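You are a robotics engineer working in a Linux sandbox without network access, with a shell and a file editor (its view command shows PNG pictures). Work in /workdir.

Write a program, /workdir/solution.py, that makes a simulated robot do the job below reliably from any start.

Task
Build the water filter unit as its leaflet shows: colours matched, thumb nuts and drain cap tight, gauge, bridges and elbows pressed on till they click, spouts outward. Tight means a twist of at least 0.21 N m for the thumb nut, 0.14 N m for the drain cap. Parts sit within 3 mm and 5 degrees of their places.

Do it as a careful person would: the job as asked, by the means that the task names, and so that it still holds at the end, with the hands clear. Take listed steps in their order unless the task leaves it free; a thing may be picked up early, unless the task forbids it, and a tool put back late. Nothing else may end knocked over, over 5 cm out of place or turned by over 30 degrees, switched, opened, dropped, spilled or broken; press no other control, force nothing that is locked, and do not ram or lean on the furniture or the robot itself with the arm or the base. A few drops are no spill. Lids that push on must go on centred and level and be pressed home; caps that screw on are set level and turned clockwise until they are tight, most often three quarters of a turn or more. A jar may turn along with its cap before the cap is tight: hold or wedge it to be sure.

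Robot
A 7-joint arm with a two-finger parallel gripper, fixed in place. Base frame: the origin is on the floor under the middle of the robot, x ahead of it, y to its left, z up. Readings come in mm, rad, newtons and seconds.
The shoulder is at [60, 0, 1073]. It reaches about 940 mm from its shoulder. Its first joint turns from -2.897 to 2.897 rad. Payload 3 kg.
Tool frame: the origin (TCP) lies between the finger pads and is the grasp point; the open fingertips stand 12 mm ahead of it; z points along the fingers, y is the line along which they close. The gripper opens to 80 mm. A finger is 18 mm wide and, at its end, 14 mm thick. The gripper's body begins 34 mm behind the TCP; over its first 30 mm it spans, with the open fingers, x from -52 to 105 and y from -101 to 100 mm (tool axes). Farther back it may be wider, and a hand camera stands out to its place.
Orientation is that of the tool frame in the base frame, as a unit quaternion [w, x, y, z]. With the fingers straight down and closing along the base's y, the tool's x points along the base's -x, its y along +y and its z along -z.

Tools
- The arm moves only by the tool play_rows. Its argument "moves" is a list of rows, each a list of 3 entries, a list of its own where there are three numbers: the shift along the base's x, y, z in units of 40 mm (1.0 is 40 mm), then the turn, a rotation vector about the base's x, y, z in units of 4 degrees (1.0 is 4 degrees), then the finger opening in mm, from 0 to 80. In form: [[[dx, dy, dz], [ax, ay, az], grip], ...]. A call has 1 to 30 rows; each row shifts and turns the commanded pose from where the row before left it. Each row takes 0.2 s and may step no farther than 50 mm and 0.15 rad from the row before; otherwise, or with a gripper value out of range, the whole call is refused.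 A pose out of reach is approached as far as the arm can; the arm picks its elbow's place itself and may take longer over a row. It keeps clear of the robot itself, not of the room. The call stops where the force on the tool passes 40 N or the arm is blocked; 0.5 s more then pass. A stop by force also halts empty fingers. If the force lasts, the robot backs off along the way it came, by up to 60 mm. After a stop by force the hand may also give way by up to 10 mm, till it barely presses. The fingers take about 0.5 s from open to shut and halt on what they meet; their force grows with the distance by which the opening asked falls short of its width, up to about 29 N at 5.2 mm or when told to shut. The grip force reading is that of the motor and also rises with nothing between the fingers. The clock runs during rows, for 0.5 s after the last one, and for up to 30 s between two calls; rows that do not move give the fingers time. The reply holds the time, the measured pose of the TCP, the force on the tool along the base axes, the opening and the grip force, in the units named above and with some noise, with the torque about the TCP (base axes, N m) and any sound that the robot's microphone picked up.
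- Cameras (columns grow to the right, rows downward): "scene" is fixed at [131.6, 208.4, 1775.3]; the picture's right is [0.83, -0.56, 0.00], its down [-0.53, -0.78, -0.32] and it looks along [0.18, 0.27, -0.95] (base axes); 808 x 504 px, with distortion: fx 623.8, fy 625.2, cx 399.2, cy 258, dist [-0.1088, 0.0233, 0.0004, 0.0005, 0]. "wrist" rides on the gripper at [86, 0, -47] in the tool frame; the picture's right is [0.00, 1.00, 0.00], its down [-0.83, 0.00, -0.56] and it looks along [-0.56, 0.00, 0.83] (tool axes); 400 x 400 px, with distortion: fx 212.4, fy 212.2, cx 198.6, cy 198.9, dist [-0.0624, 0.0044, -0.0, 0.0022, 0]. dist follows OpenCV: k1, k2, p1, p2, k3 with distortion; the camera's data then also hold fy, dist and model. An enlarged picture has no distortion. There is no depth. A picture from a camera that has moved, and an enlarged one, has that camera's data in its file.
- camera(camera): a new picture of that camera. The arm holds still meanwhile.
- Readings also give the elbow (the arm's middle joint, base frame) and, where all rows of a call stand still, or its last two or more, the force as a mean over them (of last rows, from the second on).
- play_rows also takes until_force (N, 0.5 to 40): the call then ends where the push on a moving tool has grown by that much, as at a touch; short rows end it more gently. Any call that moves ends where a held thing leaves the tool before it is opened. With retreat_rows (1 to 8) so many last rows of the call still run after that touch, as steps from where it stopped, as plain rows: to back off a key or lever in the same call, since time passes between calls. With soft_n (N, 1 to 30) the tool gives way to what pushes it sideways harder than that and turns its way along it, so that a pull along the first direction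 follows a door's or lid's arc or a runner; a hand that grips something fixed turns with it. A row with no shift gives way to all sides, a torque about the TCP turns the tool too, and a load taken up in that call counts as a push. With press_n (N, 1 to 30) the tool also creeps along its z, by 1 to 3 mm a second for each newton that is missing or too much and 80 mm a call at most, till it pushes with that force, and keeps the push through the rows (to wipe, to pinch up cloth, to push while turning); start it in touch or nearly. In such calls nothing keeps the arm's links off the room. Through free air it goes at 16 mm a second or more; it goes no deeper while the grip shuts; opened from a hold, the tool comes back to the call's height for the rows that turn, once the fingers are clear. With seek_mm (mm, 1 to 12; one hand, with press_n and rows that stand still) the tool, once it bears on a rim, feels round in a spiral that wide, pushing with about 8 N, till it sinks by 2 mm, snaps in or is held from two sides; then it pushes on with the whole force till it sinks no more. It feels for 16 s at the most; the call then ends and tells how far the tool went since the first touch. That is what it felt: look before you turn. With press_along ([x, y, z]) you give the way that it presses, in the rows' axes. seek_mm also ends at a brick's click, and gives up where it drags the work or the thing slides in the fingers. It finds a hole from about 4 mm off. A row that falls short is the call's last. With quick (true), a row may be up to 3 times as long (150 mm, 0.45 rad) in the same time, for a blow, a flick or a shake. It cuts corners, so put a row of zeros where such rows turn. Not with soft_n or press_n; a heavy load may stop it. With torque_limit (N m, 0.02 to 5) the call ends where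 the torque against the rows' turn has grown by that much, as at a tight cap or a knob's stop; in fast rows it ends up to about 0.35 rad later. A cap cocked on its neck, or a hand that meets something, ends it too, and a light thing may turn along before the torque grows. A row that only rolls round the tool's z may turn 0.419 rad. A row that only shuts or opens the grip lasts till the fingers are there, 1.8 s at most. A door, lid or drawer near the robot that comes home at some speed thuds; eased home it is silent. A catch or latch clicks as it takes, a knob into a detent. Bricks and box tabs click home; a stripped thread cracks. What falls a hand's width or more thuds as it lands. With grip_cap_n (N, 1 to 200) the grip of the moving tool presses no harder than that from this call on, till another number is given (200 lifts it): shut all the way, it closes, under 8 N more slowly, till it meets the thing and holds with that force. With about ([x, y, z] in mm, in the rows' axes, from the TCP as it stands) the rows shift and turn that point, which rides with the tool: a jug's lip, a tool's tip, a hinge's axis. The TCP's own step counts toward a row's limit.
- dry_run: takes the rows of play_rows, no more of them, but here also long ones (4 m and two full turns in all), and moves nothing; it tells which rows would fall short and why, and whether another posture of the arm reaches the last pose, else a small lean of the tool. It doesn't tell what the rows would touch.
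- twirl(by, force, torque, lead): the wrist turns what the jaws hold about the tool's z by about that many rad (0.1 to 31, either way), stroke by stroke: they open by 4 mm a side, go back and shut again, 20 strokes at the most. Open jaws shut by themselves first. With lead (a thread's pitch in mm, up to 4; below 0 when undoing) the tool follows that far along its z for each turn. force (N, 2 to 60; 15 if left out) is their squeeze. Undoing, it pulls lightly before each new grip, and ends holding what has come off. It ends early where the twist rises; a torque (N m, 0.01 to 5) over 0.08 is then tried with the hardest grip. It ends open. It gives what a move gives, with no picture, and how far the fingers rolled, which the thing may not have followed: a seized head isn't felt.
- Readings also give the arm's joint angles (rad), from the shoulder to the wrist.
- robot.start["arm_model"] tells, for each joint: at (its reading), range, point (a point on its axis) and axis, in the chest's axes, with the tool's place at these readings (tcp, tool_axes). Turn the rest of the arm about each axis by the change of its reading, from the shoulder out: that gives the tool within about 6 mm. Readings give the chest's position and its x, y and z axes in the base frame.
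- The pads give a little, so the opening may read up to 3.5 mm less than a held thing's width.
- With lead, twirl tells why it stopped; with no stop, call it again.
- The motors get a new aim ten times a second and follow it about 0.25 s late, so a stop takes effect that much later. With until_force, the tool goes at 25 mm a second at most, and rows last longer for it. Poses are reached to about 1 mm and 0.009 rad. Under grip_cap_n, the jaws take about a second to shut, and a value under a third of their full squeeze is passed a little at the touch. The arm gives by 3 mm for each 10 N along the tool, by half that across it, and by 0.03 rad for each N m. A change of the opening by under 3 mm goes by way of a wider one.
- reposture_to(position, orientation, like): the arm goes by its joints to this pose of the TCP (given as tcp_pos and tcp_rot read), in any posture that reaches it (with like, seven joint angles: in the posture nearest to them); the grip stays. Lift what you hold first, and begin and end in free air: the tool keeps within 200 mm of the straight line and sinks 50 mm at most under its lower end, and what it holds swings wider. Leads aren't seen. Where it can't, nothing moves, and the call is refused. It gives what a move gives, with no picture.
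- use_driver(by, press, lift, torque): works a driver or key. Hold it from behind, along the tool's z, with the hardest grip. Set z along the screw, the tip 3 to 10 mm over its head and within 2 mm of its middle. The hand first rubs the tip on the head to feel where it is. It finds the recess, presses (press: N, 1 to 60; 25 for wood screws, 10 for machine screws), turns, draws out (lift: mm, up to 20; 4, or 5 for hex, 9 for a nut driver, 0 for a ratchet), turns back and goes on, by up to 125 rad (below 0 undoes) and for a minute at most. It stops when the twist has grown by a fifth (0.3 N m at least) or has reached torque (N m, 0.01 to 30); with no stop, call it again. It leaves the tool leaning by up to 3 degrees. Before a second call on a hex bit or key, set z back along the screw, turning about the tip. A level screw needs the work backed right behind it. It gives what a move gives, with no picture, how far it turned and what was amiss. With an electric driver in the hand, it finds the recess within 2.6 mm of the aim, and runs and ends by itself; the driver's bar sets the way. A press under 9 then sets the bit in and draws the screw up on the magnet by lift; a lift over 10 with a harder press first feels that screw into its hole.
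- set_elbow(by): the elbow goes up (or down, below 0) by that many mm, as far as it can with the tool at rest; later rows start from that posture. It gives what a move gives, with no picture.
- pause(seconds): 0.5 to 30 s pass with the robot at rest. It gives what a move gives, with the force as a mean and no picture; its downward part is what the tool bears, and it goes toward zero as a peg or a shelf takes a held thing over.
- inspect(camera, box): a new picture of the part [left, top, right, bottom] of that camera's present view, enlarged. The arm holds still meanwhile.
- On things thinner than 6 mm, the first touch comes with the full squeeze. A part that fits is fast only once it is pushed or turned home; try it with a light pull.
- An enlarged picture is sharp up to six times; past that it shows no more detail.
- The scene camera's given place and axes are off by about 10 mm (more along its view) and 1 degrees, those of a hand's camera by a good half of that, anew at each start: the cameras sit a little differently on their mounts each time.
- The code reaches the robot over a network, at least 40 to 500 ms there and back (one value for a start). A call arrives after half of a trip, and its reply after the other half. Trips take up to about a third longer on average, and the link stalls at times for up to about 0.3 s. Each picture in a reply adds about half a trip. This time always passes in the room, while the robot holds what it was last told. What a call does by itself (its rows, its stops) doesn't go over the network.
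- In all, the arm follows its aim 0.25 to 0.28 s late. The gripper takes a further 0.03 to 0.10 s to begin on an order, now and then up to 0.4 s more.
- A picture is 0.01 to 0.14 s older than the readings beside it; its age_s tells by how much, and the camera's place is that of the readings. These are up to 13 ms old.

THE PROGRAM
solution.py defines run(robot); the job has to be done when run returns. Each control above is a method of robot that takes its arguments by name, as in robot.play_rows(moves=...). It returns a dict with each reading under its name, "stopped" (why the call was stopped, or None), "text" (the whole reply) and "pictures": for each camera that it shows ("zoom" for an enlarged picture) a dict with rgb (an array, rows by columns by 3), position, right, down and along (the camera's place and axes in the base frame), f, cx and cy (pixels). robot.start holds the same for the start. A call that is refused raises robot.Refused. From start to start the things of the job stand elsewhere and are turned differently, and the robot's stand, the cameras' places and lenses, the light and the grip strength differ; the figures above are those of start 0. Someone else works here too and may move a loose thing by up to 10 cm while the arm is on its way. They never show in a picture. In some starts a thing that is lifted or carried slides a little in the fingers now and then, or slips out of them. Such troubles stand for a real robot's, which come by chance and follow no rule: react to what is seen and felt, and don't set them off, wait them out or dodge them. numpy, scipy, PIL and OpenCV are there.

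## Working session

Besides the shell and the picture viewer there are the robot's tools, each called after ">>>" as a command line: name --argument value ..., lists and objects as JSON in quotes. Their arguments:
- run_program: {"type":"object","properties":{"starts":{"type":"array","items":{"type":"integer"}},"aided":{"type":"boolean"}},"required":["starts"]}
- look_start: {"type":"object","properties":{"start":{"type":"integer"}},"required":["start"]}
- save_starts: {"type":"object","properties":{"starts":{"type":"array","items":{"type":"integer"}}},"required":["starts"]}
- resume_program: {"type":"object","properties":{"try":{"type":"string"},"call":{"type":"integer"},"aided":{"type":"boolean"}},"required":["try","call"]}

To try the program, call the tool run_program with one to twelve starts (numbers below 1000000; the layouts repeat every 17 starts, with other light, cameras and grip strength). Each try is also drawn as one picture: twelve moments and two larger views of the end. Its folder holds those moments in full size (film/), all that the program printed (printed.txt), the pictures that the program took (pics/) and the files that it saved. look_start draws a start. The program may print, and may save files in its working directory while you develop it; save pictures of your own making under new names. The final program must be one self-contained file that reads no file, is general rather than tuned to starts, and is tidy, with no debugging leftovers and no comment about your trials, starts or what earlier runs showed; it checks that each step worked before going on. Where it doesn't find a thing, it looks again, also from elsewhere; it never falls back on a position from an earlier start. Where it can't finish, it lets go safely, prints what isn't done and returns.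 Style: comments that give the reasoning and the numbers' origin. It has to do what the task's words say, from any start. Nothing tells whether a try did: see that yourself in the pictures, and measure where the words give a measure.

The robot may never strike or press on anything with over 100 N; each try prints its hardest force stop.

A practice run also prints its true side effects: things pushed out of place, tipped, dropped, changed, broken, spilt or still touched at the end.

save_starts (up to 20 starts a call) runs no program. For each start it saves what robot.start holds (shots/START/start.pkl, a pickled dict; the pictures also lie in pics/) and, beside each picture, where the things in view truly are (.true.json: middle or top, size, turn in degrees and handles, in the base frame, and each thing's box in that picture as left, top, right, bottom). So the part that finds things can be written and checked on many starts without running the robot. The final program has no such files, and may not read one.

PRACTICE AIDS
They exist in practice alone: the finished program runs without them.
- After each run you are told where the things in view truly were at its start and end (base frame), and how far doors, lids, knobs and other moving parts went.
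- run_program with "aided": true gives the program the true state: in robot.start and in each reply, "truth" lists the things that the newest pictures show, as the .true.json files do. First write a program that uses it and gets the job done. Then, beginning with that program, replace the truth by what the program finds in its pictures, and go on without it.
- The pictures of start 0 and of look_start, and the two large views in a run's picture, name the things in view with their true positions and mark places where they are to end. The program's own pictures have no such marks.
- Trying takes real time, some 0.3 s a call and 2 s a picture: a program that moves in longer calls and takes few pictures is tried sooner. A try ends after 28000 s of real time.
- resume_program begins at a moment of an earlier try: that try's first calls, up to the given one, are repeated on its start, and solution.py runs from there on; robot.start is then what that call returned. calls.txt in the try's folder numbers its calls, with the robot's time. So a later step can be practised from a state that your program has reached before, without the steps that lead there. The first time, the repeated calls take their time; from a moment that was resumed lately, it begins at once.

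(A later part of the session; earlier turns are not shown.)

```bash
cd /workdir && cat src/00_head.py src/10_vision.py src/20_arm.py
```

```text
"""Builds the water filter unit in the leaflet's order."""
import itertools
import re
from dataclasses import dataclass, replace
from functools import cached_property, lru_cache

import cv2
import numpy as np
from scipy import ndimage
from scipy.optimize import least_squares
from scipy.spatial import ConvexHull
from scipy.spatial.transform import Rotation

# Lengths are in mm, angles in rad and forces in N, unless a name says otherwise.
UP = np.array([0.0, 0.0, 1.0])
DEG = np.pi / 180


# ---------------------------------------------------------------- poses

def unit(v):
    return np.asarray(v, float) / np.linalg.norm(v)


def wrap(angle, period=2 * np.pi):
    return (angle + period / 2) % period - period / 2


def heading(v):
    return np.arctan2(v[1], v[0])


def turn(rotvec):
    return Rotation.from_rotvec(rotvec).as_matrix()


def rotvec(matrix):
    return Rotation.from_matrix(matrix).as_rotvec()


class Pose:
    """A rigid placement: pose(points) maps points, pose @ other chains placements."""

    def __init__(self, p=(0, 0, 0), R=None):
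        self.p = np.array(p, float)
        self.R = np.eye(3) if R is None else np.array(R, float)

    @staticmethod
    def flat(x, y, z, yaw=0.0):
        return Pose((x, y, z), turn(yaw * UP))

    @staticmethod
    def about(point, spin):
        """The motion that turns things by this rotation vector about the point."""
        return Pose(point - turn(spin) @ point, turn(spin))

    def __call__(self, points):
        return np.asarray(points, float) @ self.R.T + self.p

    def __matmul__(self, other):
        return Pose(self(other.p), self.R @ other.R)

    def inv(self):
        return Pose(-self.p @ self.R, self.R.T)

    def shifted(self, by):
        return Pose(self.p + by, self.R)

    def raised(self, by):
        return self.shifted(by * UP)

    def nudged(self, six):
        """Shifted and turned along and about its own axes."""
        return self @ Pose(six[:3], turn(six[3:6]))

    @property
    def yaw(self):
        return heading(self.R[:, 0])

    @property
    def tilt(self):
        return np.arccos(np.clip(self.R[2, 2], -1, 1))


# ---------------------------------------------------------------- pictures

class View:
    """A picture and the camera that took it; fix corrects the camera's given place."""

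    def __init__(self, picture, fix=None):
        self.rgb = np.ascontiguousarray(picture["rgb"])
        axes = np.array([picture[k] for k in ("right", "down", "along")], float).T
        u, _, vt = np.linalg.svd(axes)
        self.given = Pose(picture["position"], u @ vt)
        self.pose = self.given if fix is None else self.given.nudged(fix)
        self.f = np.array([picture["f"], picture.get("fy", picture["f"])], float)
        # The camera's data count from the first pixel's corner, arrays from its middle.
        self.c = np.array([picture["cx"], picture["cy"]]) - 0.5
        self.dist = np.array(picture.get("dist", np.zeros(5)), float)
        self.size = np.array(self.rgb.shape[1::-1])
        self.smooth = cv2.GaussianBlur(self.rgb.astype(np.float32), (0, 0), 0.8)
        self.gain = np.ones(3, np.float32)
        self.hiders, self.tool, self.maps = [], None, {}

    def balance(self, gain=None):
        """Sets the colour balance, if none is given from the pale grey of bench and paper."""
        pixels = self.smooth[::4, ::4].reshape(-1, 3)
        value = pixels.max(1)
        pale = pixels[(np.ptp(pixels, axis=1) < 0.25 * value) & (value > 0.75 * np.median(value))]
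        pale = np.median(pale if len(pale) > 50 else pixels, axis=0) + 1
        self.gain = pale.mean() / pale if gain is None else gain
        self.grey, self.maps = pale.mean(), {}

    def paint(self, colour):
        """How much each pixel looks like this paint."""
        if colour not in self.maps:
            # The light is uneven, so black and white are told from what lies within 10 degrees.
            small = cv2.medianBlur(self.rgb.max(2)[::4, ::4], 2 * int(min(self.f[0] / 24, 50)) + 1)
            around = cv2.resize(small, self.rgb.shape[1::-1]).astype(np.float32) + 1
            self.maps[colour] = likeness(self.smooth * self.gain, colour, around)
        return self.maps[colour]

    def distort(self, xy):
        k1, k2, p1, p2, k3 = self.dist
        x, y = xy[..., 0], xy[..., 1]
        # The lens polynomial holds only inside the picture, so it is frozen beyond.
        r2 = np.minimum(x * x + y * y, 2.5)
        k = 1 + r2 * (k1 + r2 * (k2 + r2 * k3))
        return np.stack([x * k + 2 * p1 * x * y + p2 * (r2 + 2 * x * x),
                         y * k + p1 * (r2 + 2 * y * y) + 2 * p2 * x * y], -1)

    def project(self, points, pose=None):
        pose = pose or self.pose
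        q = (np.asarray(points, float) - pose.p) @ pose.R
        xy = q[..., :2] / np.maximum(q[..., 2:], 1.0)
        return (self.distort(xy) if self.dist.any() else xy) * self.f + self.c

    def rays(self, uv):
        want = (np.asarray(uv, float) - self.c) / self.f
        xy = want.copy()
        for _ in range(8 if self.dist.any() else 0):
            xy += want - self.distort(xy)
        return np.concatenate([xy, np.ones_like(xy[..., :1])], -1) @ self.pose.R.T

    def on_level(self, uv, z):
        """Where the rays of these pixels meet the level z."""
        d = self.rays(uv)
        return self.pose.p + d * (z - self.pose.p[2]) / np.minimum(d[..., 2:], -1e-3)

    def inside(self, uv, margin=0):
        return np.all((uv >= margin) & (uv <= self.size - 1 - margin), axis=-1)

    def px_per_mm(self, point):
        return self.f[0] / max((point - self.pose.p) @ self.pose.R[:, 2], 20.0)

    def near(self, points, solids, margin):
        """Those of the solids that show within about margin mm of the points."""
        uv, margin = self.project(points), margin * self.px_per_mm(points.mean(0))
        low, high = uv.min(0) - margin, uv.max(0) + margin
        return [solid for solid in solids for uv in [self.project(solid.points)]
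                if np.all((uv.max(0) > low) & (uv.min(0) < high))]

    def cover(self, solids):
        """The mask of the pixels that these solids fill."""
        mask = np.zeros(self.rgb.shape[:2], np.uint8)
        for solid in solids:
            self.fill(mask, solid, 1)
        return mask

    def fill(self, mask, solid, value):
        corners = cv2.convexHull(self.project(solid.points).clip(-3e3, 3e3).astype(np.float32))
        cv2.fillConvexPoly(mask, np.round(corners * 16).astype(np.int32), value, shift=4)

    def sample(self, uv):
        """White-balanced colours at the pixels uv (rows by columns by 2)."""
        uv = np.asarray(uv, np.float32)
        return self.gain * cv2.remap(self.smooth, uv[..., 0], uv[..., 1], cv2.INTER_LINEAR,
                                     borderMode=cv2.BORDER_REPLICATE)


def ramp(x, zero, one):
    return np.clip((x - zero) / (one - zero), 0, 1)


# Middle and half width of each paint's hue (degrees), and the least saturation.
HUES = {"red": (4, 14, 0.33), "orange": (26, 13, 0.45), "brass": (40, 14, 0.45),
        "yellow": (46, 13, 0.45), "green": (100, 30, 0.35), "teal": (180, 22, 0.4),
        "blue": (220, 20, 0.45)}
PAINTS = {"black", "white", *HUES}


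def likeness(rgb, colour, around=128.0):
    """From 0 to 1, how much pixels look like a paint, given the brightness around them."""
    hsv = cv2.cvtColor(np.asarray(rgb, np.float32) / 255, cv2.COLOR_RGB2HSV)
    hue, sat, value = hsv[..., 0], hsv[..., 1], hsv[..., 2] * 255
    if colour == "black":
        return ramp(value / around, 0.66, 0.48) * ramp(sat, 0.5, 0.35)
    if colour == "white":
        return ramp(value / around, 1.06, 1.2) * ramp(sat, 0.25, 0.15)
    middle, half, least = HUES[colour]
    return (ramp(np.abs(wrap(hue - middle, 360)), half + 4, half - 2)
            * ramp(sat, least - 0.12, least + 0.08) * ramp(value, 12, 28))


# ---------------------------------------------------------------- shapes

class Solid:
    """A convex piece of a thing, given by its corners. Nothing is expected of edges at colour None."""

    def __init__(self, points, colour):
        self.points = np.asarray(points, float)
        self.colour, self.only_hides = colour, colour is None
        self.faces = np.unique(ConvexHull(self.points).equations.round(6), axis=0)

    def placed(self, pose, hide=False):
        other = object.__new__(Solid)
        other.points, other.colour, other.only_hides = pose(self.points), self.colour, hide or self.only_hides
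        normals = self.faces[:, :3] @ pose.R.T
        other.faces = np.column_stack([normals, self.faces[:, 3] - normals @ pose.p])
        return other

    def depth(self, eye, rays):
        """How far each ray runs till it enters this solid; inf where it misses."""
        slope = rays @ self.faces[:, :3].T
        with np.errstate(divide="ignore", invalid="ignore"):
            t = -(self.faces[:, :3] @ eye + self.faces[:, 3]) / slope
        enter = np.where(slope < 0, t, 0).max(axis=1)
        leave = np.where(slope > 0, t, np.inf).min(axis=1)
        return np.where(enter < leave, enter, np.inf)


def lathe(profile, colour, at=(0, 0, 0), along_x=False):
    """A turned solid from (height, radius) pairs, upright or lying along x."""
    a = np.arange(40) * 2 * np.pi / 40
    points = np.vstack([np.column_stack([r * np.cos(a), r * np.sin(a), np.full(40, h)])
                        for h, r in profile])
    return Solid((points[:, [2, 0, 1]] if along_x else points) + at, colour)


def block(xs, ys, zs, colour):
    return Solid(list(itertools.product(xs, ys, zs)), colour)


def placed(solids, pose, hide=False):
    return [s.placed(pose, hide) for s in solids]


def front_solid(view, solids, uv):
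    """The index of the solid seen at each pixel; len(solids) where there is none."""
    rays = view.rays(uv)
    depths = [s.depth(view.pose.p, rays) for s in solids] + [np.full(len(uv), 1e9)]
    return np.argmin(depths, axis=0)


def outline(view, solids, paints, spacing=5.0):
    """Visible points on the borders of the painted areas.

    Gives the points in space, the normals in the picture (out of the paint) and the paints.
    """
    points, normals, owner = [], [], []
    for i, solid in enumerate(solids):
        if solid.only_hides:
            continue
        uv = view.project(solid.points)
        ring = cv2.convexHull(uv.astype(np.float32), returnPoints=False).ravel()
        ring = np.append(ring, ring[0])
        sides = np.diff(uv[ring], axis=0)
        lengths = np.linalg.norm(sides, axis=1) + 1e-9
        run = np.append(0, np.cumsum(lengths))
        at = np.linspace(0, run[-1], int(np.clip(run[-1] / spacing, 24, 220)), endpoint=False)
        at += at[1] / 2
        k = np.searchsorted(run, at) - 1
        share = ((at - run[k]) / lengths[k])[:, None]
        points.append(solid.points[ring[k]] * (1 - share) + solid.points[ring[k + 1]] * share)
        normal = sides[k][:, ::-1] * [1, -1] / lengths[k][:, None]
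        normals.append(normal * np.sign(np.sum(normal * (uv[ring[k]] - uv.mean(0)), 1))[:, None])
        owner.append(np.full(len(k), i))
    points, normals, owner = np.vstack(points), np.vstack(normals), np.concatenate(owner)
    uv = view.project(points)
    colours = np.array([s.colour or "hidden" for s in solids] + ["beyond"])
    inner, outer = (front_solid(view, solids, uv + px * normals) for px in (-0.7, 1.5))
    within, without = colours[inner], colours[outer]
    # Where two paints meet, the one named first tells the edge.
    ranks = np.array([len(paints) if s.only_hides else (*paints, s.colour).index(s.colour) for s in solids]
                     + [len(paints)])
    painted = ranks[inner] <= ranks[outer]
    keep = ((inner == owner) & (within != without) & (without != "hidden")
            & (np.minimum(ranks[inner], ranks[outer]) < len(paints)) & view.inside(uv, 4))
    normals = np.where(painted[:, None], normals, -normals)
    return points[keep], normals[keep], np.where(painted, within, without)[keep]


def find_edges(view, uv, normals, paints, reach):
    """Searches along each normal for the paint's end: the offsets (px) and which were found."""
    side = 3
    steps = np.arange(-reach - side, reach + side + 1)
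    where = uv[:, None] + normals[:, None] * steps[:, None]
    rgb = view.sample(where)
    k = np.arange(side, len(steps) - side)
    total = np.cumsum(np.pad(rgb, ((0, 0), (1, 0), (0, 0))), axis=1) / side
    inner, outer = total[:, k] - total[:, k - side], total[:, k + side + 1] - total[:, k + 1]
    # Grey parts have no colour to go by, only a step in it.
    step = np.linalg.norm(inner - outer, axis=2) / (np.linalg.norm(inner + outer, axis=2) + 30)
    drop = step / (step + 0.06)
    for paint in set(paints) & PAINTS:
        a, b = inner[paints == paint], outer[paints == paint]
        if paint in HUES:
            drop[paints == paint] = likeness(a, paint) - likeness(b, paint)
        else:
            drop[paints == paint] *= ((a.max(2) > b.max(2)) == (paint == "white")) * (np.ptp(a, axis=2) < 50)
    drop *= view.inside(where[:, k], 2)
    best = np.argmax(drop * (1 - 0.4 * np.abs(steps[k]) / (reach + 1)), axis=1)
    rows = np.arange(len(uv))
    # The steepest change of colour nearby is the edge itself, whatever the thresholds.
    slope = np.linalg.norm(ndimage.gaussian_filter1d(rgb, 0.8, axis=1, order=1), axis=2)
    near = k[best][:, None] + np.arange(-2, 3)
    peak = near[rows, np.argmax(slope[rows[:, None], near], axis=1)]
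    a, b, c = slope[rows, peak - 1], slope[rows, peak], slope[rows, peak + 1]
    fine = np.clip(0.5 * (c - a) / np.maximum(2 * b - a - c, 1e-6), -0.7, 0.7)
    return steps[peak] + fine, drop[rows, best] > 0.4


def fit(views, solids, paints, pose_of, start, prior, reaches=(5, 2.5, 1.2, 0.8), hiders=(),
        camera_of=None):
    """Moves a thing until its outline lies on the pictures' edges.

    pose_of(x) places the thing, prior holds the spread of each number in x about start,
    and reaches are the search widths in mm. With camera_of(view, x) the cameras move too.
    Gives x and the share of the outline that lies on an edge; that tends to a half where
    little of the outline is in sight.
    """
    start, prior = np.array(start, float), np.array(prior, float)
    x, share, loose = start.copy(), 0.0, np.flatnonzero(prior)
    corners = np.vstack([s.points for s in placed(solids, pose_of(x))])
    screens = [view.near(corners, list(hiders) + view.hiders, 20) for view in views]
    for reach in reaches:
        pose, marks, total = pose_of(x), [], 0
        scene = placed(solids, pose)
        for view, screen in zip(views, screens):
            if camera_of:
                view.pose = camera_of(view, x)
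            points, normals, colours = outline(view, scene + screen, paints)
            if len(points) < 6:
                continue
            scale = view.px_per_mm(points.mean(0))
            uv = view.project(points)
            offsets, found = find_edges(view, uv, normals, colours, int(max(reach * scale, 3)))
            total += len(points)
            marks.append((view, pose.inv()(points[found]), normals[found],
                          (uv + normals * offsets[:, None])[found], max(1.0, 0.25 * scale)))
        if sum(len(m[1]) for m in marks) < 10:
            return x, 10 / (total + 20)

        def misses(x):
            """Distances from outline to edge, in units of a pixel or 0.25 mm, the larger."""
            pose = pose_of(x)
            return np.concatenate([
                np.sum((view.project(pose(points), camera_of and camera_of(view, x)) - edge)
                       * normals, axis=1) / grain for view, points, normals, edge, grain in marks])

        for width in (4 * reach + 1, 2 * reach + 1, reach + 0.5):
            miss = misses(x)
            slopes = np.column_stack([(misses(x + d) - miss) / d.sum()
                                      for d in np.diag(np.minimum(prior, 1) * 1e-3)[loose]])
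            # Cauchy weights drop stray edges; neighbouring points are far from independent.
            weight = 0.3 / (1 + (miss / width) ** 2) ** 2
            stiffness = np.diag(1 / np.square(prior[loose]))
            x[loose] -= np.linalg.solve(slopes.T * weight @ slopes + stiffness,
                                        slopes.T @ (weight * miss) + stiffness @ (x - start)[loose])
        share = (np.sum(np.abs(misses(x)) < 2) + 10) / (total + 20)
    if camera_of:
        for view in views:
            view.pose = camera_of(view, x)
    return x, share


# ---------------------------------------------------------------- the arm's build

class Chain:
    """The arm's kinematics, from the model that the robot gives."""

    def __init__(self, start):
        model = start["arm_model"]
        chest = Pose(start["chest position"], np.array(start["chest axes"]).T)
        self.zero = np.array(model["at"])
        self.low, self.high = np.array(model["range"]).T
        self.middle = (self.low + self.high) / 2
        self.points = chest(model["point"])
        self.axes = np.array([unit(a) for a in model["axis"]]) @ chest.R.T
        self.tool = chest @ Pose(model["tcp"], turn(rotvec(np.array(model["tool_axes"]).T)))
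        # Each joint's twist, as a 4 by 4 matrix.
        self.twists = np.zeros((7, 4, 4))
        self.twists[:, :3, :3] = np.cross(np.eye(3), self.axes[:, None])
        self.twists[:, :3, 3] = np.cross(self.points, self.axes)
        self.shoulder, self.centre = self.points[0], self.tool.inv()(self.points[5])

    def forward(self, q):
        """For joint angles (n by 7): the joints' points and axes, the tool's place and axes."""
        angles = (q - self.zero).T[..., None, None]
        K = self.twists[:, None]
        links = np.eye(4) + np.sin(angles) * K + (1 - np.cos(angles)) * (K @ K)
        links = np.array(list(itertools.accumulate(links, np.matmul)))
        R, t = links[..., :3, :3], links[..., :3, 3]
        points, axes = ((R @ v[:, None, :, None])[..., 0].swapaxes(0, 1) for v in (self.points, self.axes))
        return points + t.swapaxes(0, 1), axes, R[-1] @ self.tool.p + t[-1], R[-1] @ self.tool.R

    def within_reach(self, p, R):
        """The wrist's centre lies on a circle round the tool's z; can the arm stretch to it?"""
        shoulder = np.einsum("ni,nij->nj", self.shoulder - p, R)
        upper, fore = np.linalg.norm(np.diff(self.points[[0, 3, 5]], axis=0), axis=1)
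        across = np.hypot(*shoulder.T[:2]) - np.hypot(*self.centre[:2])
        return np.hypot(across, shoulder[:, 2] - self.centre[2]) < upper + fore

    def seeds(self, p, R, swivel):
        """Postures with the elbow up and, for a swivel of 0, over the arm's own plane."""
        q = np.tile([0, 0.5, swivel, 1.6, 0, 0.8, 0], (len(p), 1))
        bearing = np.arctan2(*(p - self.shoulder).T[1::-1])
        q[:, 0] = bearing - 0.4 * swivel
        q[:, 6] = self.middle[6] + wrap(bearing - np.arctan2(-R[:, 0, 1], R[:, 1, 1]) - self.middle[6])
        return q

    def solve(self, p, R, seeds, drift=False):
        """Joint angles for each place and axes of the tool, and whether they reach it.

        The third joint stays at its seed, which sets the elbow's swivel, unless it is to drift
        as it does when the arm plays rows: then all joints move as little as they can.
        """
        q = np.array(np.broadcast_to(seeds, (len(p), 7)), float)
        # The arm is straight at 0.47 rad of the elbow; the wrist keeps a reserve for drift.
        low, high = self.low + [.1, .1, 0, .45, .1, .1, .15], self.high - [.1, .1, 0, .05, .1, .1, .15]
        for _ in range(16):
            points, axes, tcp, tool = self.forward(q)
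            spin = R @ tool.transpose(0, 2, 1)
            miss = np.hstack([(p - tcp) / 200, (spin - spin.transpose(0, 2, 1))[:, [2, 0, 1], [1, 2, 0]] / 2])
            if np.abs(miss).max() < 1e-3:
                break
            slopes = np.concatenate([np.cross(axes, tcp[:, None] - points) / 200, axes], 2)
            slopes[:, 2] *= drift
            normal = slopes.transpose(0, 2, 1) @ slopes + 1e-3 * np.eye(6)
            step = (slopes @ np.linalg.solve(normal, miss[..., None]))[..., 0]
            step *= 0.4 / np.maximum(np.abs(step).max(1, keepdims=True), 0.4)
            q = np.clip(q + step, low, high)
        return q, (np.abs(miss).max(1) < 3e-3) & (np.trace(spin, axis1=1, axis2=2) > 2)

    def rolls(self, q):
        """The last joint's usable range; as the hand rises, it takes over up to half of the fifth one's turn."""
        return (self.low[6] + 0.25 - 0.5 * np.minimum(q[..., 4], 0),
                self.high[6] - 0.25 - 0.5 * np.maximum(q[..., 4], 0))

    def forearm(self, q):
        """Balls that cover the wrist and the forearm in each posture."""
        points, axes, tcp, R = self.forward(q)
        wrist = np.stack([axes[:, 4], axes[:, 5], np.cross(axes[:, 4], axes[:, 5])], 2)
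        # The wrist's housing runs on from its centre to the tool's axis.
        housing = np.append((points[:, 5] + tcp + R[..., 2] * self.centre[2]) / 2, np.full((len(q), 1), 48), 1)
        return np.concatenate([in_frames(FOREARM_BALLS, points[:, 5], wrist), housing[:, None]], 1)


def grid(*values):
    return np.array(list(itertools.product(*map(np.atleast_1d, values))), float)


def stacked(poses):
    return np.array([pose.p for pose in poses]), np.array([pose.R for pose in poses])


def in_frames(balls, origins, axes):
    centres = balls[:, :3] @ axes.transpose(0, 2, 1) + origins[:, None]
    return np.concatenate([centres, np.broadcast_to(balls[:, 3:], (*centres.shape[:2], 1))], 2)


# The robot's shape as balls (x, y, z, radius): the gripper's given sizes, the rest as the cameras show it.
FINGERTIP = 12.3
FINGER_BALLS = np.vstack([grid([-5, 5], [4, 10], [8.3, 1, -5], 4)]
                         + [grid([-5, 5], 9 + 0.64 * back, -back, 5) for back in (5, 12, 19, 26, 33)])
HAND_BALLS = np.vstack([
    grid([-21, -7, 7, 21], np.linspace(-92, 92, 15), -44, 10.5),  # the palm
    grid(0, np.linspace(-72, 72, 5), [-68, -98], 32),             # the body
    grid(-41, [-11, 11], [-51, -68, -85], 13),                    # the box at its back
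    grid([79, 94], [-10, 10], [-51, -66], 13), [(52, 0, -80, 22)],  # the camera on its stalk
    grid(-48, [-48, 48], -115, 22), grid(0, 0, [-140, -190, -245], 47)])  # the last link
# From the wrist's centre: along the forearm, along the wrist's axis, across both.
FOREARM_BALLS = np.vstack([
    [(25 * np.cos(a), -30, 25 * np.sin(a), 25) for a in np.arange(8) * np.pi / 4],  # the wrist's free end
    [(0, -8, 0, 49), (0, 20, 0, 49), (0, 50, 0, 52), (0, 80, 0, 52), (-50, 78, 0, 50), (-100, 72, 0, 48),
     (-150, 55, 0, 48), (-200, 20, 0, 58), (-250, 0, 0, 60), (-310, 0, 0, 62), (-384, 0, 0, 65)]])


def finger_balls(opening):
    finger = FINGER_BALLS + [0, opening / 2, 0, 0]
    return np.vstack([finger, finger * [1, -1, 1, 1]])


def finger_solids(opening):
    """What the gripper hides from its own camera, in the tool's frame."""
    solids = [block((-29, 29), (-102, 102), (-126, -36), None)]
    for side in (-1, 1):
        for half, corners in ((8, [(0, 12.3), (13.5, 12.3), (0, -8.5), (14, -8.5)]),
                              (10, [(7, -5), (15, -1), (20, -37), (38, -37)])):
            solids.append(Solid([(x, side * (opening / 2 + y), z)
                                 for x in (-half, half) for y, z in corners], None))
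    return solids


def hand_axes(yaw, lean=0.0):
    """The fingers point down and, with lean, toward yaw; the camera is on the far side of that."""
    return turn(yaw * UP) @ turn([0, -lean, 0]) @ np.diag([-1.0, 1, -1])


# ---------------------------------------------------------------- moving

class Setback(Exception):
    """A try went wrong in a way that a fresh look and another try may mend."""


class Refusal(Setback):
    """The robot wouldn't start a move."""


class Arm:
    """Moves the tool and keeps the newest readings."""

    def __init__(self, robot):
        self.robot, self.state = robot, robot.start
        self.chain = Chain(robot.start)
        self.grip = float(np.clip(robot.start["width"], 0, 80))
        self.clicks, self.at_rest = 0, False

    @property
    def pose(self):
        w, x, y, z = self.state["tcp_rot"]
        return Pose(self.state["tcp_pos"], Rotation.from_quat([x, y, z, w]).as_matrix())

    @property
    def q(self):
        return np.array(self.state["joint angles"], float)

    @property
    def width(self):
        return self.state["width"]

    def call(self, name, **arguments):
        """Runs a control; tells whether it ran to its end."""
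        try:
            self.state = getattr(self.robot, name)(**arguments)
        except self.robot.Refused as refusal:
            raise Refusal(f"a move was refused: {refusal}") from None
        heard = "".join(re.findall(r"heard:.*", self.state["text"]))
        self.clicks += bool(re.search("snap|click", heard))
        self.at_rest = name == "pause"
        return not self.state["stopped"]

    def rest(self):
        """The arm still creeps by some tenths of a mm when a move returns."""
        if not self.at_rest:
            self.call("pause", seconds=0.5)

    def play(self, steps, **how):
        """Plays (shift, turn) steps as rows, whose units are 40 mm and 4 degrees."""
        rows = [[(np.asarray(shift) / 40).tolist(), (np.asarray(spin) / (4 * DEG)).tolist(),
                 self.grip] for shift, spin in steps]
        return all(self.call("play_rows", moves=rows[i:i + 30], **how)
                   for i in range(0, len(rows), 30))

    def follow(self, poses, step=40.0, **how):
        """Goes through these poses on straight lines, in rows of at most step mm and 0.14 rad."""
        steps = []
        for a, b in zip([self.pose] + poses, poses):
            shift, spin = b.p - a.p, rotvec(b.R @ a.R.T)
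            n = int(max(np.linalg.norm(shift) / step, np.linalg.norm(spin) / 0.14)) + 1
            steps += [(shift / n, spin / n)] * n
        return self.play(steps, **how)

    def rise(self, by, step=30.0, **how):
        return self.follow([self.pose.raised(by)], step, **how)

    def stand(self, rows, **how):
        return self.play([(np.zeros(3), np.zeros(3))] * rows, **how)

    def fingers(self, opening):
        before, self.grip = self.grip, float(np.clip(opening, 0, 80))
        if self.grip != before:
            self.stand(1)

    def go(self, pose, q):
        """Goes to the pose on a straight line in the joints, into the posture nearest to q."""
        x, y, z, w = Rotation.from_matrix(pose.R).as_quat()
        return self.call("reposture_to", position=pose.p.tolist(), orientation=[w, x, y, z], like=q.tolist())

    def settle(self, goal, within, points=((0, 0, 0),)):
        """Brings these points of the tool's frame to within so many mm of where the goal has them.

        Rows end up to some mm off; moves by the joints end within a mm, differently each time.
        """
        aim = goal
        for _ in range(5):
            if not self.go(aim, self.q):
                return False
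            if within < 1:
                self.rest()
            miss = np.linalg.norm((self.pose(points) - goal(points)) * [1, 1, 0.4], axis=1).max()
            if miss < within or miss > 4 + within:
                break
            aim = Pose(aim.p + 0.4 * (goal.p - self.pose.p), turn(0.4 * rotvec(goal.R @ self.pose.R.T)) @ aim.R)
        return miss < 2 + within
```

```bash
cd /workdir && cat src/30_parts.py src/32_steps.py src/40_room.py
```

```text
# ---------------------------------------------------------------- the kit
# Sizes are as measured in close pictures. Each part's origin is the middle of its foot.

@dataclass(eq=False)
class Kind:
    name: str
    solids: list
    paints: tuple      # the colours by which it is found
    width: float = 0   # between the pads
    waist: tuple = ()  # from which height to which the pads can bear on it
    grips: tuple = ()  # the TCP's usual height over its foot, and a higher one for tight places
    period: float = 0  # the turn after which it looks the same; 0 for round things
    count: int = 1
    spans: tuple = ()  # other ways to take it: the hand's yaw, the x of the grip's middle and its width
    twist: float = 0   # the torque (N m) at which it counts as tight, if it is screwed on
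    falls: tuple = (90, 180)  # the turns about its x (degrees) in which it can lie after a fall

    @cached_property
    def corners(self):
        points = np.vstack([solid.points for solid in self.solids])
        return points[ConvexHull(points).vertices]

    @cached_property
    def rests(self):
        """The poses in which it can rest on the level 0, the upright one first."""
        poses = [Pose(R=turn([angle * DEG, 0, 0])) for angle in (0, *self.falls)]
        return [pose.raised(-pose(self.corners)[:, 2].min()) for pose in poses]

    def mark(self, rest):
        """The paint that shows best in that pose, and its middle; a fallen gauge hides its dial."""
        paint = "brass" if self is GAUGE and rest.tilt else self.paints[0]
        hulls = [ConvexHull(solid.points) for solid in self.solids if solid.colour == paint]
        return paint, rest(np.average([h.points.mean(0) for h in hulls], 0, [h.volume for h in hulls]))

    def turned(self, rest, point):
        """Things in that pose, at all yaws that can be told apart, with their mark at the point."""
        period = self.period or 2 * np.pi * (0 < rest.tilt < 3)
        return [Thing(self, Pose.flat(*point, yaw) @ rest.shifted(-self.mark(rest)[1]))
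                for yaw in np.arange(0, period or 0.1, 30.1 * DEG)]


def cartridge(colour):
    return Kind(f"{colour} cartridge", [
        lathe([(24.4, 22.2), (120.2, 22.2)], colour), lathe([(0, 22), (24.4, 22)], "plastic"),
        lathe([(120.2, 22), (126, 22), (130, 18)], "plastic"),
        lathe([(130, 7), (147, 7), (148.7, 5.5)], "plastic")], (colour, "plastic"),
        44, (0, 126), (117, 124), falls=(90,))


def pipe_leg(x, colour):
    return lathe([(0, 8.5), (28, 8.5), (30, 6.5)], colour, (x, 0, 0))


def elbow(colour):
    return Kind(f"{colour} elbow", [
        pipe_leg(0, colour), lathe([(0, 6), (17, 6)], colour, (0, 0, 21.5), True),
        lathe([(17, 4), (23, 4)], "plastic", (0, 0, 21.5), True)], (colour, "plastic"),
        17, (0, 28), (20, 27), 2 * np.pi, spans=((np.pi / 2, 7.2, 31.5),), falls=(90, -90, 180))


CAP = Kind("drain cap", [lathe([(0, 13.6), (15.5, 13.6), (18, 11.1)], "black")], ("black",),
           27, (0, 16), (15.5, 19), twist=0.14)
GAUGE = Kind("gauge", [lathe([(28, 16.5), (28.3, 16.5)], "white"), lathe([(15, 19), (26, 19), (28, 17.4)], "steel"),
                       lathe([(0, 12), (15, 12)], "brass")], ("white", "brass", "steel"), 38, (15, 26), (23, 30))
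CARTRIDGES = {colour: cartridge(colour) for colour in ("orange", "black", "teal", "green")}
RING = Kind("seal ring", [lathe([(0, 13), (0.5, 13.5), (7.3, 13.5), (7.8, 13)], "red"),
                          lathe([(7.8, 7.5), (7.9, 7.5)], None)], ("red",),
            27, (0, 7.5), (13.6,), count=4, falls=(90,))
HEAD = Kind("head", [block((-156, 156), (-21, 21), (0, 22), "white")]
            + [block(xs, (-21, 21), (22, 22.3), colour)
               for xs, colour in (((-124, -106), "red"), ((106, 124), "blue"))]
            + [lathe([(22, 4), (33, 4), (34, 3)], "steel", (x, 0, 0))
               for x in (-96, -72, -40, -16, 16, 40, 72, 96)],
            ("red", "blue", "white"), 42, (0, 22), (18, 27), 2 * np.pi,
            spans=((0, -25, 42), (0, 25, 42)), falls=())
NUT = Kind("thumb nut", [lathe([(5.5, 14.8), (15, 14.8)], "brass"), lathe([(0, 8), (5.5, 8)], "brass")],
           ("brass",), 30, (5.5, 15), (15, 20), count=2, twist=0.21)
BRIDGE = Kind("bridge", [pipe_leg(-16, "yellow"), pipe_leg(16, "yellow"),
                         lathe([(-16, 7), (16, 7)], "yellow", (0, 0, 22), True)], ("yellow",),
              14, (15, 28), (21, 27), np.pi, 3, ((np.pi / 2, 0, 49),))
ELBOWS = {colour: elbow(colour) for colour in ("red", "blue")}
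KINDS = [HEAD, *CARTRIDGES.values(), GAUGE, CAP, BRIDGE, NUT, RING, *ELBOWS.values()]

# The base's frame: x runs from IN to OUT, z is the height over the bench.
PLATE_TOP, SOCKET_TOP, SHOULDER, SPIGOT_TOP = 26.0, 42.0, 156.0, 174.7
HEAD_SEAT, HEAD_TOP, NIPPLE_TOP, STUD_TOP = 164.6, 186.6, 198.6, 203.0
ROW_Y, SOCKET_XS, POST_XS = 24.0, (-84, -28, 28, 84), (-142, 142)
LABEL_SPOTS = np.array([(-134, -34, 26.4), (134, -34, 26.4)])
LABELS = [block((x - 12, x + 12), (y - 12, y + 12), (z - 0.1, z), colour)
          for (x, y, z), colour in zip(LABEL_SPOTS, ("red", "blue"))]
PLATE = block((-160, 160), (-60, 60), (0, PLATE_TOP), "plate")
SOCKETS = [lathe([(26, 26.7), (SOCKET_TOP, 26.7)], "socket", (x, ROW_Y, 0)) for x in SOCKET_XS]
STUBS = [lathe([(26, 4), (38, 4)], "brass", (-58, -33, 0)), lathe([(26, 4.7), (35, 4.7), (36, 4)], "brass", (58, -33, 0))]
POSTS = [lathe(profile, "post", (x, ROW_Y, 0)) for x in POST_XS
         for profile in ([(26, 7), (HEAD_SEAT, 7)], [(HEAD_SEAT, 4), (STUD_TOP, 4)])]
BASE = Kind("base", [*LABELS, PLATE, *SOCKETS, *STUBS, *POSTS], ("red", "blue", "orange", "teal", "green", "brass"),
            period=2 * np.pi)


@dataclass(eq=False)
class Thing:
    kind: Kind
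    pose: Pose

    @property
    def corners(self):
        return self.pose(self.kind.corners)

    @property
    def middle(self):
        return self.pose((self.kind.corners.min(0) + self.kind.corners.max(0)) / 2)

    @property
    def bottom(self):
        return self.corners[:, 2].min()

    @property
    def top(self):
        return self.corners[:, 2].max()

    @property
    def stands(self):
        return self.pose.tilt < 3 * DEG

    @property
    def solids(self):
        return placed(self.kind.solids, self.pose)

    @property
    def hiders(self):
        return placed(self.kind.solids, self.pose, hide=True)
@dataclass(eq=False)
class Step:
    kind: Kind
    seat: Pose    # where the part's foot ends, in the base's frame
    mouth: float  # the height at which its foot meets the socket, spigot or stud
    host: Kind    # what carries that socket, spigot or stud

    @property
    def clicks(self):
        return self.kind in (GAUGE, BRIDGE, *ELBOWS.values())


def leaflet(colours):
    """The leaflet's steps 2 to 8; within each, the order is free."""
    def row(kind, x, seat, mouth, host, yaw=0.0):
        return Step(kind, Pose.flat(x, ROW_Y, seat, yaw), mouth, host)

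    sockets = [(x, CARTRIDGES[colour]) for x, colour in zip(SOCKET_XS, colours)]
    return [[Step(CAP, Pose((58, -33, PLATE_TOP)), 36, BASE), Step(GAUGE, Pose((-58, -33, PLATE_TOP)), 38, BASE)],
            [row(kind, x, PLATE_TOP, SOCKET_TOP, BASE) for x, kind in sockets],
            [row(RING, x, SHOULDER, SPIGOT_TOP, kind) for x, kind in sockets],
            [row(HEAD, 0, HEAD_SEAT, STUD_TOP, BASE)],
            [row(NUT, x, HEAD_TOP, STUD_TOP, HEAD) for x in POST_XS],
            [row(BRIDGE, x, HEAD_TOP, NIPPLE_TOP, HEAD) for x in (-56, 0, 56)],
            [row(ELBOWS["red"], -96, HEAD_TOP, NIPPLE_TOP, HEAD, np.pi),
             row(ELBOWS["blue"], 96, HEAD_TOP, NIPPLE_TOP, HEAD)]]
# ---------------------------------------------------------------- room to move
# Whatever stands on the bench counts as solid from the bench up, so a hand that is clear at
# its lowest point was clear all the way down.

# The least gaps, given how well each is placed, and those beyond which more room counts for nothing.
FINGER_GAPS, HAND_GAPS, ARM_GAPS = (1.5, 8.0), (5.0, 22.0), (6.0, 30.0)


def strain(gap, limits):
    """0 where there is all the room wanted, 1 where it is barely enough, inf below that."""
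    need, want = limits
    return np.where(gap < need, np.inf, ramp(gap, want, need) ** 2)


@lru_cache(256)
def columns_of(kind, pose):
    """A thing as columns with rounded boxes for their plan: x, y, yaw, half sides, rounding, top."""
    rows = []
    for solid in placed(kind.solids, pose):
        plan = solid.points[:, :2].astype(np.float32)
        (x, y), (a, b), angle = cv2.minAreaRect(plan)
        is_round = cv2.contourArea(cv2.convexHull(plan)) < 0.85 * a * b
        r = min(a, b) / 2 * is_round
        rows.append((x, y, angle * DEG, a / 2 - r, b / 2 - r, r, solid.points[:, 2].max()))
    return np.array(rows, np.float32)


def gaps(balls, columns, reach=40.0):
    """For each set of balls (sets by balls by 4), the least distance to a column, up to reach."""
    size = balls[..., 3:] + reach
    low, high = (balls[..., :3] - size).min((0, 1)), (balls[..., :3] + size).max((0, 1))
    span = np.hypot(columns[:, 3:4], columns[:, 4:5]) + columns[:, 5:6]
    near = np.all((columns[:, :2] + span > low[:2]) & (columns[:, :2] - span < high[:2]), 1)
    x, y, yaw, a, b, r, top = columns[near & (columns[:, 6] > low[2])].T
    balls = balls.astype(np.float32)
    dx, dy, dz = balls[..., :1] - x, balls[..., 1:2] - y, balls[..., 2:3] - top
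    u = np.abs(dx * np.cos(yaw) + dy * np.sin(yaw)) - a
    v = np.abs(dy * np.cos(yaw) - dx * np.sin(yaw)) - b
    side = np.hypot(np.maximum(u, 0), np.maximum(v, 0)) + np.minimum(np.maximum(u, v), 0) - r
    gap = np.hypot(np.maximum(side, 0), np.maximum(dz, 0)) + np.minimum(np.maximum(side, dz), 0)
    return np.min(gap - balls[..., 3:], axis=(1, 2), initial=reach)


class Relief:
    """The distance to the furniture, from a map of its heights in a frame on the bench."""

    EDGES, LEVELS = np.arange(-660, 661, 12.0), np.arange(0, 420, 4.0)

    def __init__(self, frame, tops):
        self.frame, self.tops = frame, tops
        self.spacing = np.array([12.0, 12.0, 4.0])
        self.field = ndimage.distance_transform_edt(tops[..., None] <= self.LEVELS, self.spacing).astype(np.float32)

    def gaps(self, balls):
        first = np.array([self.EDGES[:2].mean(), self.EDGES[:2].mean(), 0])
        where = (self.frame.inv()(balls[..., :3]) - first) / self.spacing
        distance = ndimage.map_coordinates(self.field, np.moveaxis(where, -1, 0), order=1, mode="nearest")
        return np.min(distance - balls[..., 3], axis=1)
```

```bash
cd /workdir && cat src/50_sight.py src/51_find.py src/52_relief.py
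```

```text
# ---------------------------------------------------------------- seeing

class Eyes:
    """Takes pictures and corrects what the robot says of the hand camera's place."""

    def __init__(self, robot, arm):
        self.robot, self.arm = robot, arm
        self.lens = View(robot.start["pictures"]["wrist"])
        self.mount = arm.pose.inv() @ self.lens.given
        self.offset, self.fix = np.zeros(3), np.zeros(6)
        self.gain = np.ones(3, np.float32)

    def develop(self, picture):
        view = View({**picture, "position": picture["position"] - self.offset}, self.fix)
        view.tool = self.arm.pose
        view.hiders = placed(finger_solids(self.arm.width), view.tool, hide=True)
        view.balance(self.gain)
        return view

    def wide(self):
        self.arm.rest()
        return self.develop(self.robot.camera(camera="wrist")["pictures"]["wrist"])

    def zoom(self, points, margin):
        """An enlarged picture of these points and margin mm about them; 68 px is the sharpest."""
        self.arm.rest()
        camera = (self.arm.pose @ self.mount).nudged(self.fix)
        points = np.atleast_2d(points)
        uv = self.lens.project(points, camera)
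        depth = max(((points - camera.p) @ camera.R[:, 2]).min(), 30)
        size = self.lens.size.min()
        half = np.clip(np.ptp(uv, axis=0).max() / 2 + margin * self.lens.f[0] / depth, 34, size / 2)
        middle = np.clip((uv.min(0) + uv.max(0)) / 2, half, size - half)
        box = [int(a) for a in (*(middle - half), *(middle + half))]
        return self.develop(self.robot.inspect(camera="wrist", box=box)["pictures"]["zoom"])

    def scene(self):
        view = View(self.robot.camera(camera="scene")["pictures"]["scene"])
        view.balance()
        return view

    def pose_for(self, point, axes, z):
        """The tool's pose with these axes and at the level z whose camera looks straight at the point."""
        along = axes @ self.mount.R[:, 2]
        place = point - axes @ self.mount.p
        return Pose(place + along * (z - place[2]) / along[2], axes)

    def calibrate(self, views, base):
        """Fits the camera's mount and the base's pose to many views of the two labels."""
        # The camera's given place and the TCP's reading differ by a steady mm or so.
        slopes = np.vstack([np.hstack([v.tool.R, np.eye(3)]) for v in views] + [0.1 * np.eye(6)[3:]])
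        apart = np.concatenate([v.given.p - v.tool.p for v in views] + [np.zeros(3)])
        self.mount.p, self.offset = np.split(np.linalg.lstsq(slopes, apart, rcond=None)[0], 2)
        seen = []
        for view in views:
            view.given = view.given.shifted(-self.offset)
            for spot, label in zip(LABEL_SPOTS, LABELS):
                places, areas = blobs(view, label.colour, base(spot)[2])
                miss = np.linalg.norm(places - base(spot), axis=1) + 1e3 * (abs(areas - 520) > 200)
                if miss.min(initial=1e3) < 30:
                    seen.append((view, spot, view.project(places[miss.argmin()])))
        if len(seen) < 6:
            raise Setback("the base's labels were seen too seldom")

        def pose_of(x):
            return base.nudged([*x[:3], 0, 0, x[3]])

        def camera_of(view, x):
            return view.given.nudged(x[4:])

        def misses(x):
            return np.concatenate([x / prior] + [
                (view.project(pose_of(x)(spot), camera_of(view, x)) - uv) / view.px_per_mm(base(spot))
                for view, spot, uv in seen])

        prior = np.array([20, 20, 20, 0.1, 6, 6, 6, 0.012, 0.012, 0.012])
        x = least_squares(misses, np.zeros(10), x_scale=prior, loss="soft_l1").x
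        x, share = fit(views, BASE.solids, ("red", "blue"), pose_of, x, prior, (3, 1.5, 1, 1),
                       camera_of=camera_of)
        if share < 0.55:
            raise Setback("the views of the base's labels disagree")
        self.fix = x[4:]
        return pose_of(x)


def blobs(view, colour, z, free=1):
    """The middles and areas of this paint's patches, taken to lie at the level z."""
    mask = (view.paint(colour) > 0.5).astype(np.uint8) & free
    _, _, stats, middles = cv2.connectedComponentsWithStats(mask)
    keep = stats[1:, cv2.CC_STAT_AREA] >= 4
    places = view.on_level(middles[1:][keep], z)
    scale = np.array([view.px_per_mm(p) for p in places])
    return places, stats[1:, cv2.CC_STAT_AREA][keep] / scale ** 2


def between_marks(red, blue, z):
    """The frame at the level z midway between a red mark and a blue one, with x toward the blue."""
    return Pose.flat(*(red + blue)[:2] / 2, z, heading(blue - red))


def labelled(red, blue, level):
    """The base's pose, given where its labels are."""
    return between_marks(red, blue, level) @ Pose(-LABEL_SPOTS.mean(0) * [1, 1, 0])


def find_base(views, level):
    """A red and a blue label the right way apart on a dark plate; None if there is no such pair."""
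    reds, blues = ([p for view in views for p, area in zip(*blobs(view, label.colour, level + PLATE_TOP))
                    if 120 < area < 900] for label in LABELS)
    plate = grid(np.linspace(-110, 110, 12), [-45, -30, -15, 0], PLATE_TOP)
    best, most = None, 0.45
    for red, blue in itertools.product(reds, blues):
        misfit = abs(np.linalg.norm(blue - red) / np.ptp(LABEL_SPOTS[:, 0]) - 1)
        if misfit > 0.08:
            continue
        pose, dark = labelled(red, blue, level), np.zeros(len(plate), bool)
        for view in views:
            uv = view.project(pose(plate))
            rgb = view.sample(uv[None])[0]
            dark |= view.inside(uv) & (rgb.max(1) < 0.8 * view.grey) & (np.ptp(rgb, axis=1) < 0.3 * rgb.max(1))
        if dark.mean() - 3 * misfit > most:
            best, most = pose, dark.mean() - 3 * misfit
    return best
# ---------------------------------------------------------------- finding the parts

SURE = 0.62  # real parts score about 0.7 to 1, look-alikes in the leaflet or in shadows less


def contrast(view, thing, free):
    """How much more of the thing's paints there is within their outlines than around (up to 1).

    Only the free pixels count; None if too little of the thing is in sight.
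    """
    paints, solids = [paint for paint in thing.kind.paints if paint in PAINTS], thing.solids
    uv = view.project(np.vstack([s.points for s in solids if s.colour in paints]))
    if view.inside(uv).mean() < 0.6:
        return None
    model = np.zeros(free.shape, np.uint8)
    # The cameras look down, so higher pieces cover lower ones.
    for solid in sorted(solids, key=lambda s: s.points[:, 2].max()):
        view.fill(model, solid, 1 + (*paints, solid.colour).index(solid.colour))
    rim = 2 * int(5 * view.px_per_mm(thing.pose.p)) + 1
    shares = []
    for i, paint in enumerate(paints):
        want = (model == i + 1).astype(np.uint8)
        within = cv2.erode(want, cv2.getStructuringElement(cv2.MORPH_CROSS, (3, 3)))
        around = (cv2.dilate(want, np.ones((rim, rim))) - want) & free & (model == 0)
        if np.count_nonzero(within & free) > max(0.6 * np.count_nonzero(within), 8):
            shares.append(cv2.mean(view.paint(paint), within & free)[0] - cv2.mean(view.paint(paint), around)[0])
    return np.mean(shares) if shares else None


class Search:
    """Looks for things on a level in a set of pictures, past the things that are already known."""

    def __init__(self, views, known, level):
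        # What lies under the level can't hide a thing, but its paint could be taken for one.
        self.hiders = [solid for thing in known for solid in thing.hiders
                       if solid.points[:, 2].max() > level + 3 or solid.colour in (*HUES, "black")]
        self.free, self.level = {view: 1 - view.cover(self.hiders + view.hiders) for view in views}, level

    def ratings(self, thing, views=None):
        rated = [(contrast(view, thing, self.free[view]), view) for view in views or self.free]
        return sorted((pair for pair in rated if pair[0] is not None), key=lambda pair: -pair[0])

    def score(self, thing, views=None):
        """Unknown things hide it in some views, so the better ones count. None if it is out of sight."""
        shares = [share for share, _ in self.ratings(thing, views)]
        return np.percentile(shares, 60) if shares else None

    def climbed(self, thing):
        """The thing slid on its level for as long as its score rises."""
        views = [view for _, view in self.ratings(thing)]
        views = views[::len(views) // 6 + 1]
        for step in (8, 8, 8, 4, 4):
            near = [Thing(thing.kind, thing.pose.shifted(by)) for by in step * grid([0, -1, 1], [0, -1, 1], 0)]
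            thing = max(near, key=lambda thing: sum(share for share, _ in self.ratings(thing, views)))
        return thing

    def best(self, things):
        """The one of several poses at a place that looks most like the pictures."""
        views = [view for _, view in self.ratings(things[0])[:4]]
        return max(things, key=lambda thing: sum(share for share, _ in self.ratings(thing, views)))

    def refined(self, thing, reaches, tilt=0.0):
        """The thing moved until it fits, and the share of outline that does.

        It slides and turns on its level; given a spread of tilt, it is free in all ways.
        """
        def pose_of(x):
            return Pose.about(thing.middle, x[3:]).shifted(x[:3]) @ thing.pose

        views = [view for _, view in self.ratings(thing)[:6]] or list(self.free)
        spin = 0.5 * bool(thing.kind.period or not thing.stands)
        x, share = fit(views, thing.kind.solids, thing.kind.paints, pose_of, np.zeros(6),
                       np.array([30, 30, 50 * tilt, tilt, tilt, spin]), reaches, self.hiders)
        return Thing(thing.kind, pose_of(x)), share

    def closest(self, thing, reaches=(7, 4, 2, 1)):
        """The same from all yaws for a standing elbow, as only its outline tells which way it points."""
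        yaws = np.arange(0, 360, 30) * DEG if thing.kind in ELBOWS.values() and thing.stands else [0]
        fits = [self.refined(Thing(thing.kind, thing.pose @ Pose.flat(0, 0, 0, yaw)), reaches) for yaw in yaws]
        return max(fits, key=lambda found: found[1])

    def patches(self, colour, z):
        """The middles of this paint's patches on whose place most views agree, the surest first."""
        places = [blobs(view, colour, z, free) for view, free in self.free.items()]
        places = np.vstack([middles[(areas > 60) & (areas < 9000)] for middles, areas in places])
        around = places[:, None] + grid([-6, 0, 6], [-6, 0, 6], 0)
        votes, seen = np.zeros((2, len(places)))
        for view, free in self.free.items():
            uv = view.project(around)
            u, v = np.clip(uv.round().astype(int), 0, view.size - 1).transpose(2, 0, 1)
            counts = view.inside(uv) * free[v, u]
            votes += np.sum(counts * view.paint(colour)[v, u], 1)
            seen += counts.sum(1)
        agreement, kept = votes / (seen + 3), []
        for i in np.argsort(-agreement):
            if agreement[i] > 0.25 and all(np.linalg.norm(places[i] - other) > 16 for other in kept):
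                kept.append(np.median(places[np.linalg.norm(places - places[i], axis=1) < 20], axis=0))
        return kept

    def crossing(self, colour, near):
        """The point where the lines of sight to this paint's nearest patch meet, in a list, if there are two."""
        across, eyes = [], []
        for view, free in self.free.items():
            places, areas = blobs(view, colour, near[2], free)
            miss = np.linalg.norm(places - near, axis=1) + 1e3 * (areas < 60)
            if miss.min(initial=1e3) < 60:
                ray = unit(places[miss.argmin()] - view.pose.p)
                across.append(np.eye(3) - np.outer(ray, ray))
                eyes.append(across[-1] @ view.pose.p)
        return [np.linalg.lstsq(np.vstack(across), np.concatenate(eyes), rcond=None)[0]] if eyes[1:] else []

    def guesses(self, kind, rest):
        """Groups of things in that pose of rest; each group stands for one place where one may be."""
        if kind is HEAD:
            reds, blues = (self.patches(colour, self.level + 22) for colour in ("red", "blue"))
            return [[Thing(kind, between_marks(red, blue, self.level))]
                    for red, blue in itertools.product(reds, blues) if abs(np.linalg.norm(blue - red) - 230) < 15]
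        paint, middle = kind.mark(rest)
        # A standing cartridge shows the side of its band, which lies up to its radius off its axis.
        offsets = (0, -14, 14) if kind in CARTRIDGES.values() and not rest.tilt else 0
        return [[thing for by in grid(offsets, offsets, 0) for thing in kind.turned(rest, place + by)]
                for place in self.patches(paint, self.level + middle[2])]

    def find(self, kind, rests, allowed):
        """The things of this kind at allowed places, with their scores, the best first."""
        rough = [self.best(things) for rest in rests for things in self.guesses(kind, rest)
                 if allowed(things[0].middle)]
        kept = []
        for thing in sorted(rough, key=lambda thing: -(self.score(thing) or 0))[:kind.count + 7]:
            thing, _ = self.closest(self.climbed(thing), (7, 5, 3))
            if all(np.linalg.norm(thing.middle - other.middle) > 20 for _, other in kept):
                kept.append((self.score(thing) or 0, thing))
            if sum(score > SURE + 0.1 for score, _ in kept) == kind.count:
                break
        return sorted(kept, key=lambda pair: -pair[0])
# ---------------------------------------------------------------- the furniture's shape

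def straightened(view):
    """The picture's fine detail without distortion, where it is valid, and its camera matrix."""
    K = np.array([[view.f[0], 0, view.c[0]], [0, view.f[1], view.c[1]], [0, 0, 1]])
    # Ratios to the neighbourhood don't depend on the exposure.
    detail = np.log(cv2.GaussianBlur(view.rgb.astype(np.float32), (0, 0), 0.6) + 20)
    detail -= cv2.GaussianBlur(detail, (0, 0), 3)
    valid = cv2.undistort(1 - view.cover(view.hiders), K, view.dist)
    return cv2.undistort(detail, K, view.dist), cv2.erode(valid, np.ones((13, 13))), K


def stereo_points(views, level, free):
    """Points on textured surfaces, for the first picture's free pixels, from others taken some cm off.

    Each height is tried in turn: at the right one, all pictures agree around a pixel.
    """
    def power(image):
        return cv2.blur(cv2.transform(image * image, np.ones((1, 3))), (7, 7))

    (first, valid, K), eye = straightened(views[0]), views[0].pose
    free = cv2.erode(cv2.undistort(free, K, views[0].dist), np.ones((7, 7)))
    to_rays, contrast = eye.R @ np.linalg.inv(K), power(first) + 1e-4
    # Even steps in parallax, of about half a pixel, from below the bench to near the camera.
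    drops = 1 / np.linspace(1 / (eye.p[2] - level + 60), 1 / 130, 130)
    cost = np.zeros((len(drops), *valid.shape), np.float32)
    for view in views[1:]:
        other, other_valid, K = straightened(view)
        for i, drop in enumerate(drops):
            plane = np.eye(3) - np.outer(eye.p - view.pose.p, UP) / drop
            moved, seen = (cv2.warpPerspective(image, K @ view.pose.R.T @ plane @ to_rays, valid.shape[::-1],
                                               flags=cv2.INTER_LINEAR | cv2.WARP_INVERSE_MAP)
                           for image in (other, other_valid))
            cost[i] += np.where(seen, power(first - moved) / contrast, 1) / (len(views) - 1)
    # Only edges themselves count, as the window smears them over their surroundings.
    rows, columns = np.nonzero(valid & free & (np.linalg.norm(first, axis=2) > 0.08))
    cost = cost[:, rows, columns]
    best = cost.argmin(0)
    rival = np.where(np.abs(np.arange(len(drops))[:, None] - best) > 5, cost, 9).min(0)
    sure = (cost.min(0) < np.minimum(0.28, 0.5 * rival)) & (best > 0)
    rays = np.column_stack([columns, rows, np.ones(len(rows))])[sure] @ to_rays.T
    return eye.p - rays * (drops[best[sure]] / rays[:, 2])[:, None]


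def leaflet_plane(points):
    """The frame of the steep plane that most points lie on (x level, y up it), and its range in x."""
    chance, best, plane = np.random.default_rng(0), np.zeros(0, int), None
    for a, b, c in points[chance.integers(len(points), size=(300, 3))]:
        normal = unit(np.cross(b - a, c - a) + 1e-9)
        near = np.flatnonzero(np.abs((points - a) @ normal) < 4)
        if 0.2 < abs(normal[2]) < 0.8 and len(near) > len(best):
            best = near
    if len(best) < 2000:
        return Pose(), (0, 0)
    middle = points[best].mean(0)
    normal = np.linalg.eigh(np.cov(points[best].T))[1][:, 0]
    normal *= np.sign(normal[2])
    level = unit(np.cross(UP, normal))
    plane = Pose(middle, np.column_stack([level, np.cross(normal, level), normal]))
    # Other things that the plane happens to cut give few points.
    counts, edges = np.histogram(plane.inv()(points[best])[:, 0], np.arange(-400, 400, 4))
    dense = np.flatnonzero(counts > len(best) / 1000)
    return plane, (edges[dense[0]] - 4, edges[dense[-1] + 1] + 4)


def furniture_relief(points, base, known):
    """The relief of what the points show beside the known things' columns."""
    edges, levels, points = Relief.EDGES, Relief.LEVELS, base.inv()(points)
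    cells = (edges[1:] + edges[:-1]) / 2
    middles, shape = grid(cells, cells, 0), (len(cells), len(cells))
    # Parts lie close under the leaflet, so it gets a plane of its own, up to its top at 270.
    plane, (left, right) = leaflet_plane(points[(points[:, 2] > 30) & (np.abs(points[:, 0]) < 330)])
    x, _, over = plane.inv()(middles).T
    leaflet = -over / plane.R[2, 2]
    leaflet = np.where((x > left) & (x < right) & (leaflet < 330), leaflet.clip(0, 270), 0).reshape(shape)
    x, _, over = plane.inv()(points).T
    counts = np.histogramdd(points[(x < left) | (x > right) | (over > 20)], (edges, edges, levels))[0]
    # Stereo smears a thing by about 10 mm, and the bench itself by as much in height.
    beside = gaps(np.append(base(middles), 0 * middles[:, :1], 1)[:, None], known).reshape(shape) > 14
    counts *= beside[..., None] * (levels[1:] > 12)
    # False matches come in small clumps, or hang in the air; real surfaces give hundreds of points.
    dense = ndimage.uniform_filter(counts, (3, 3, 7), mode="constant") * 63 > 40
    clumps = ndimage.label(ndimage.maximum_filter(dense, (3, 3, 7)))[0]
    solid = (counts > 1) & dense & np.isin(clumps, clumps[..., levels[1:] < 120])
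    tops = (solid * levels[1:]).max(2).astype(np.float32)
    tops *= (tops > 60) | (ndimage.uniform_filter(np.sign(tops), 5) > 0.25)
    # Plain patches between the edges give no points, so gaps of a few cm are filled.
    tops = cv2.morphologyEx(tops, cv2.MORPH_CLOSE, np.ones((5, 5))) * beside
    # The tips of tall things are often missed.
    return Relief(base, np.maximum(tops + 0.15 * np.maximum(tops - 50, 0), leaflet))
```

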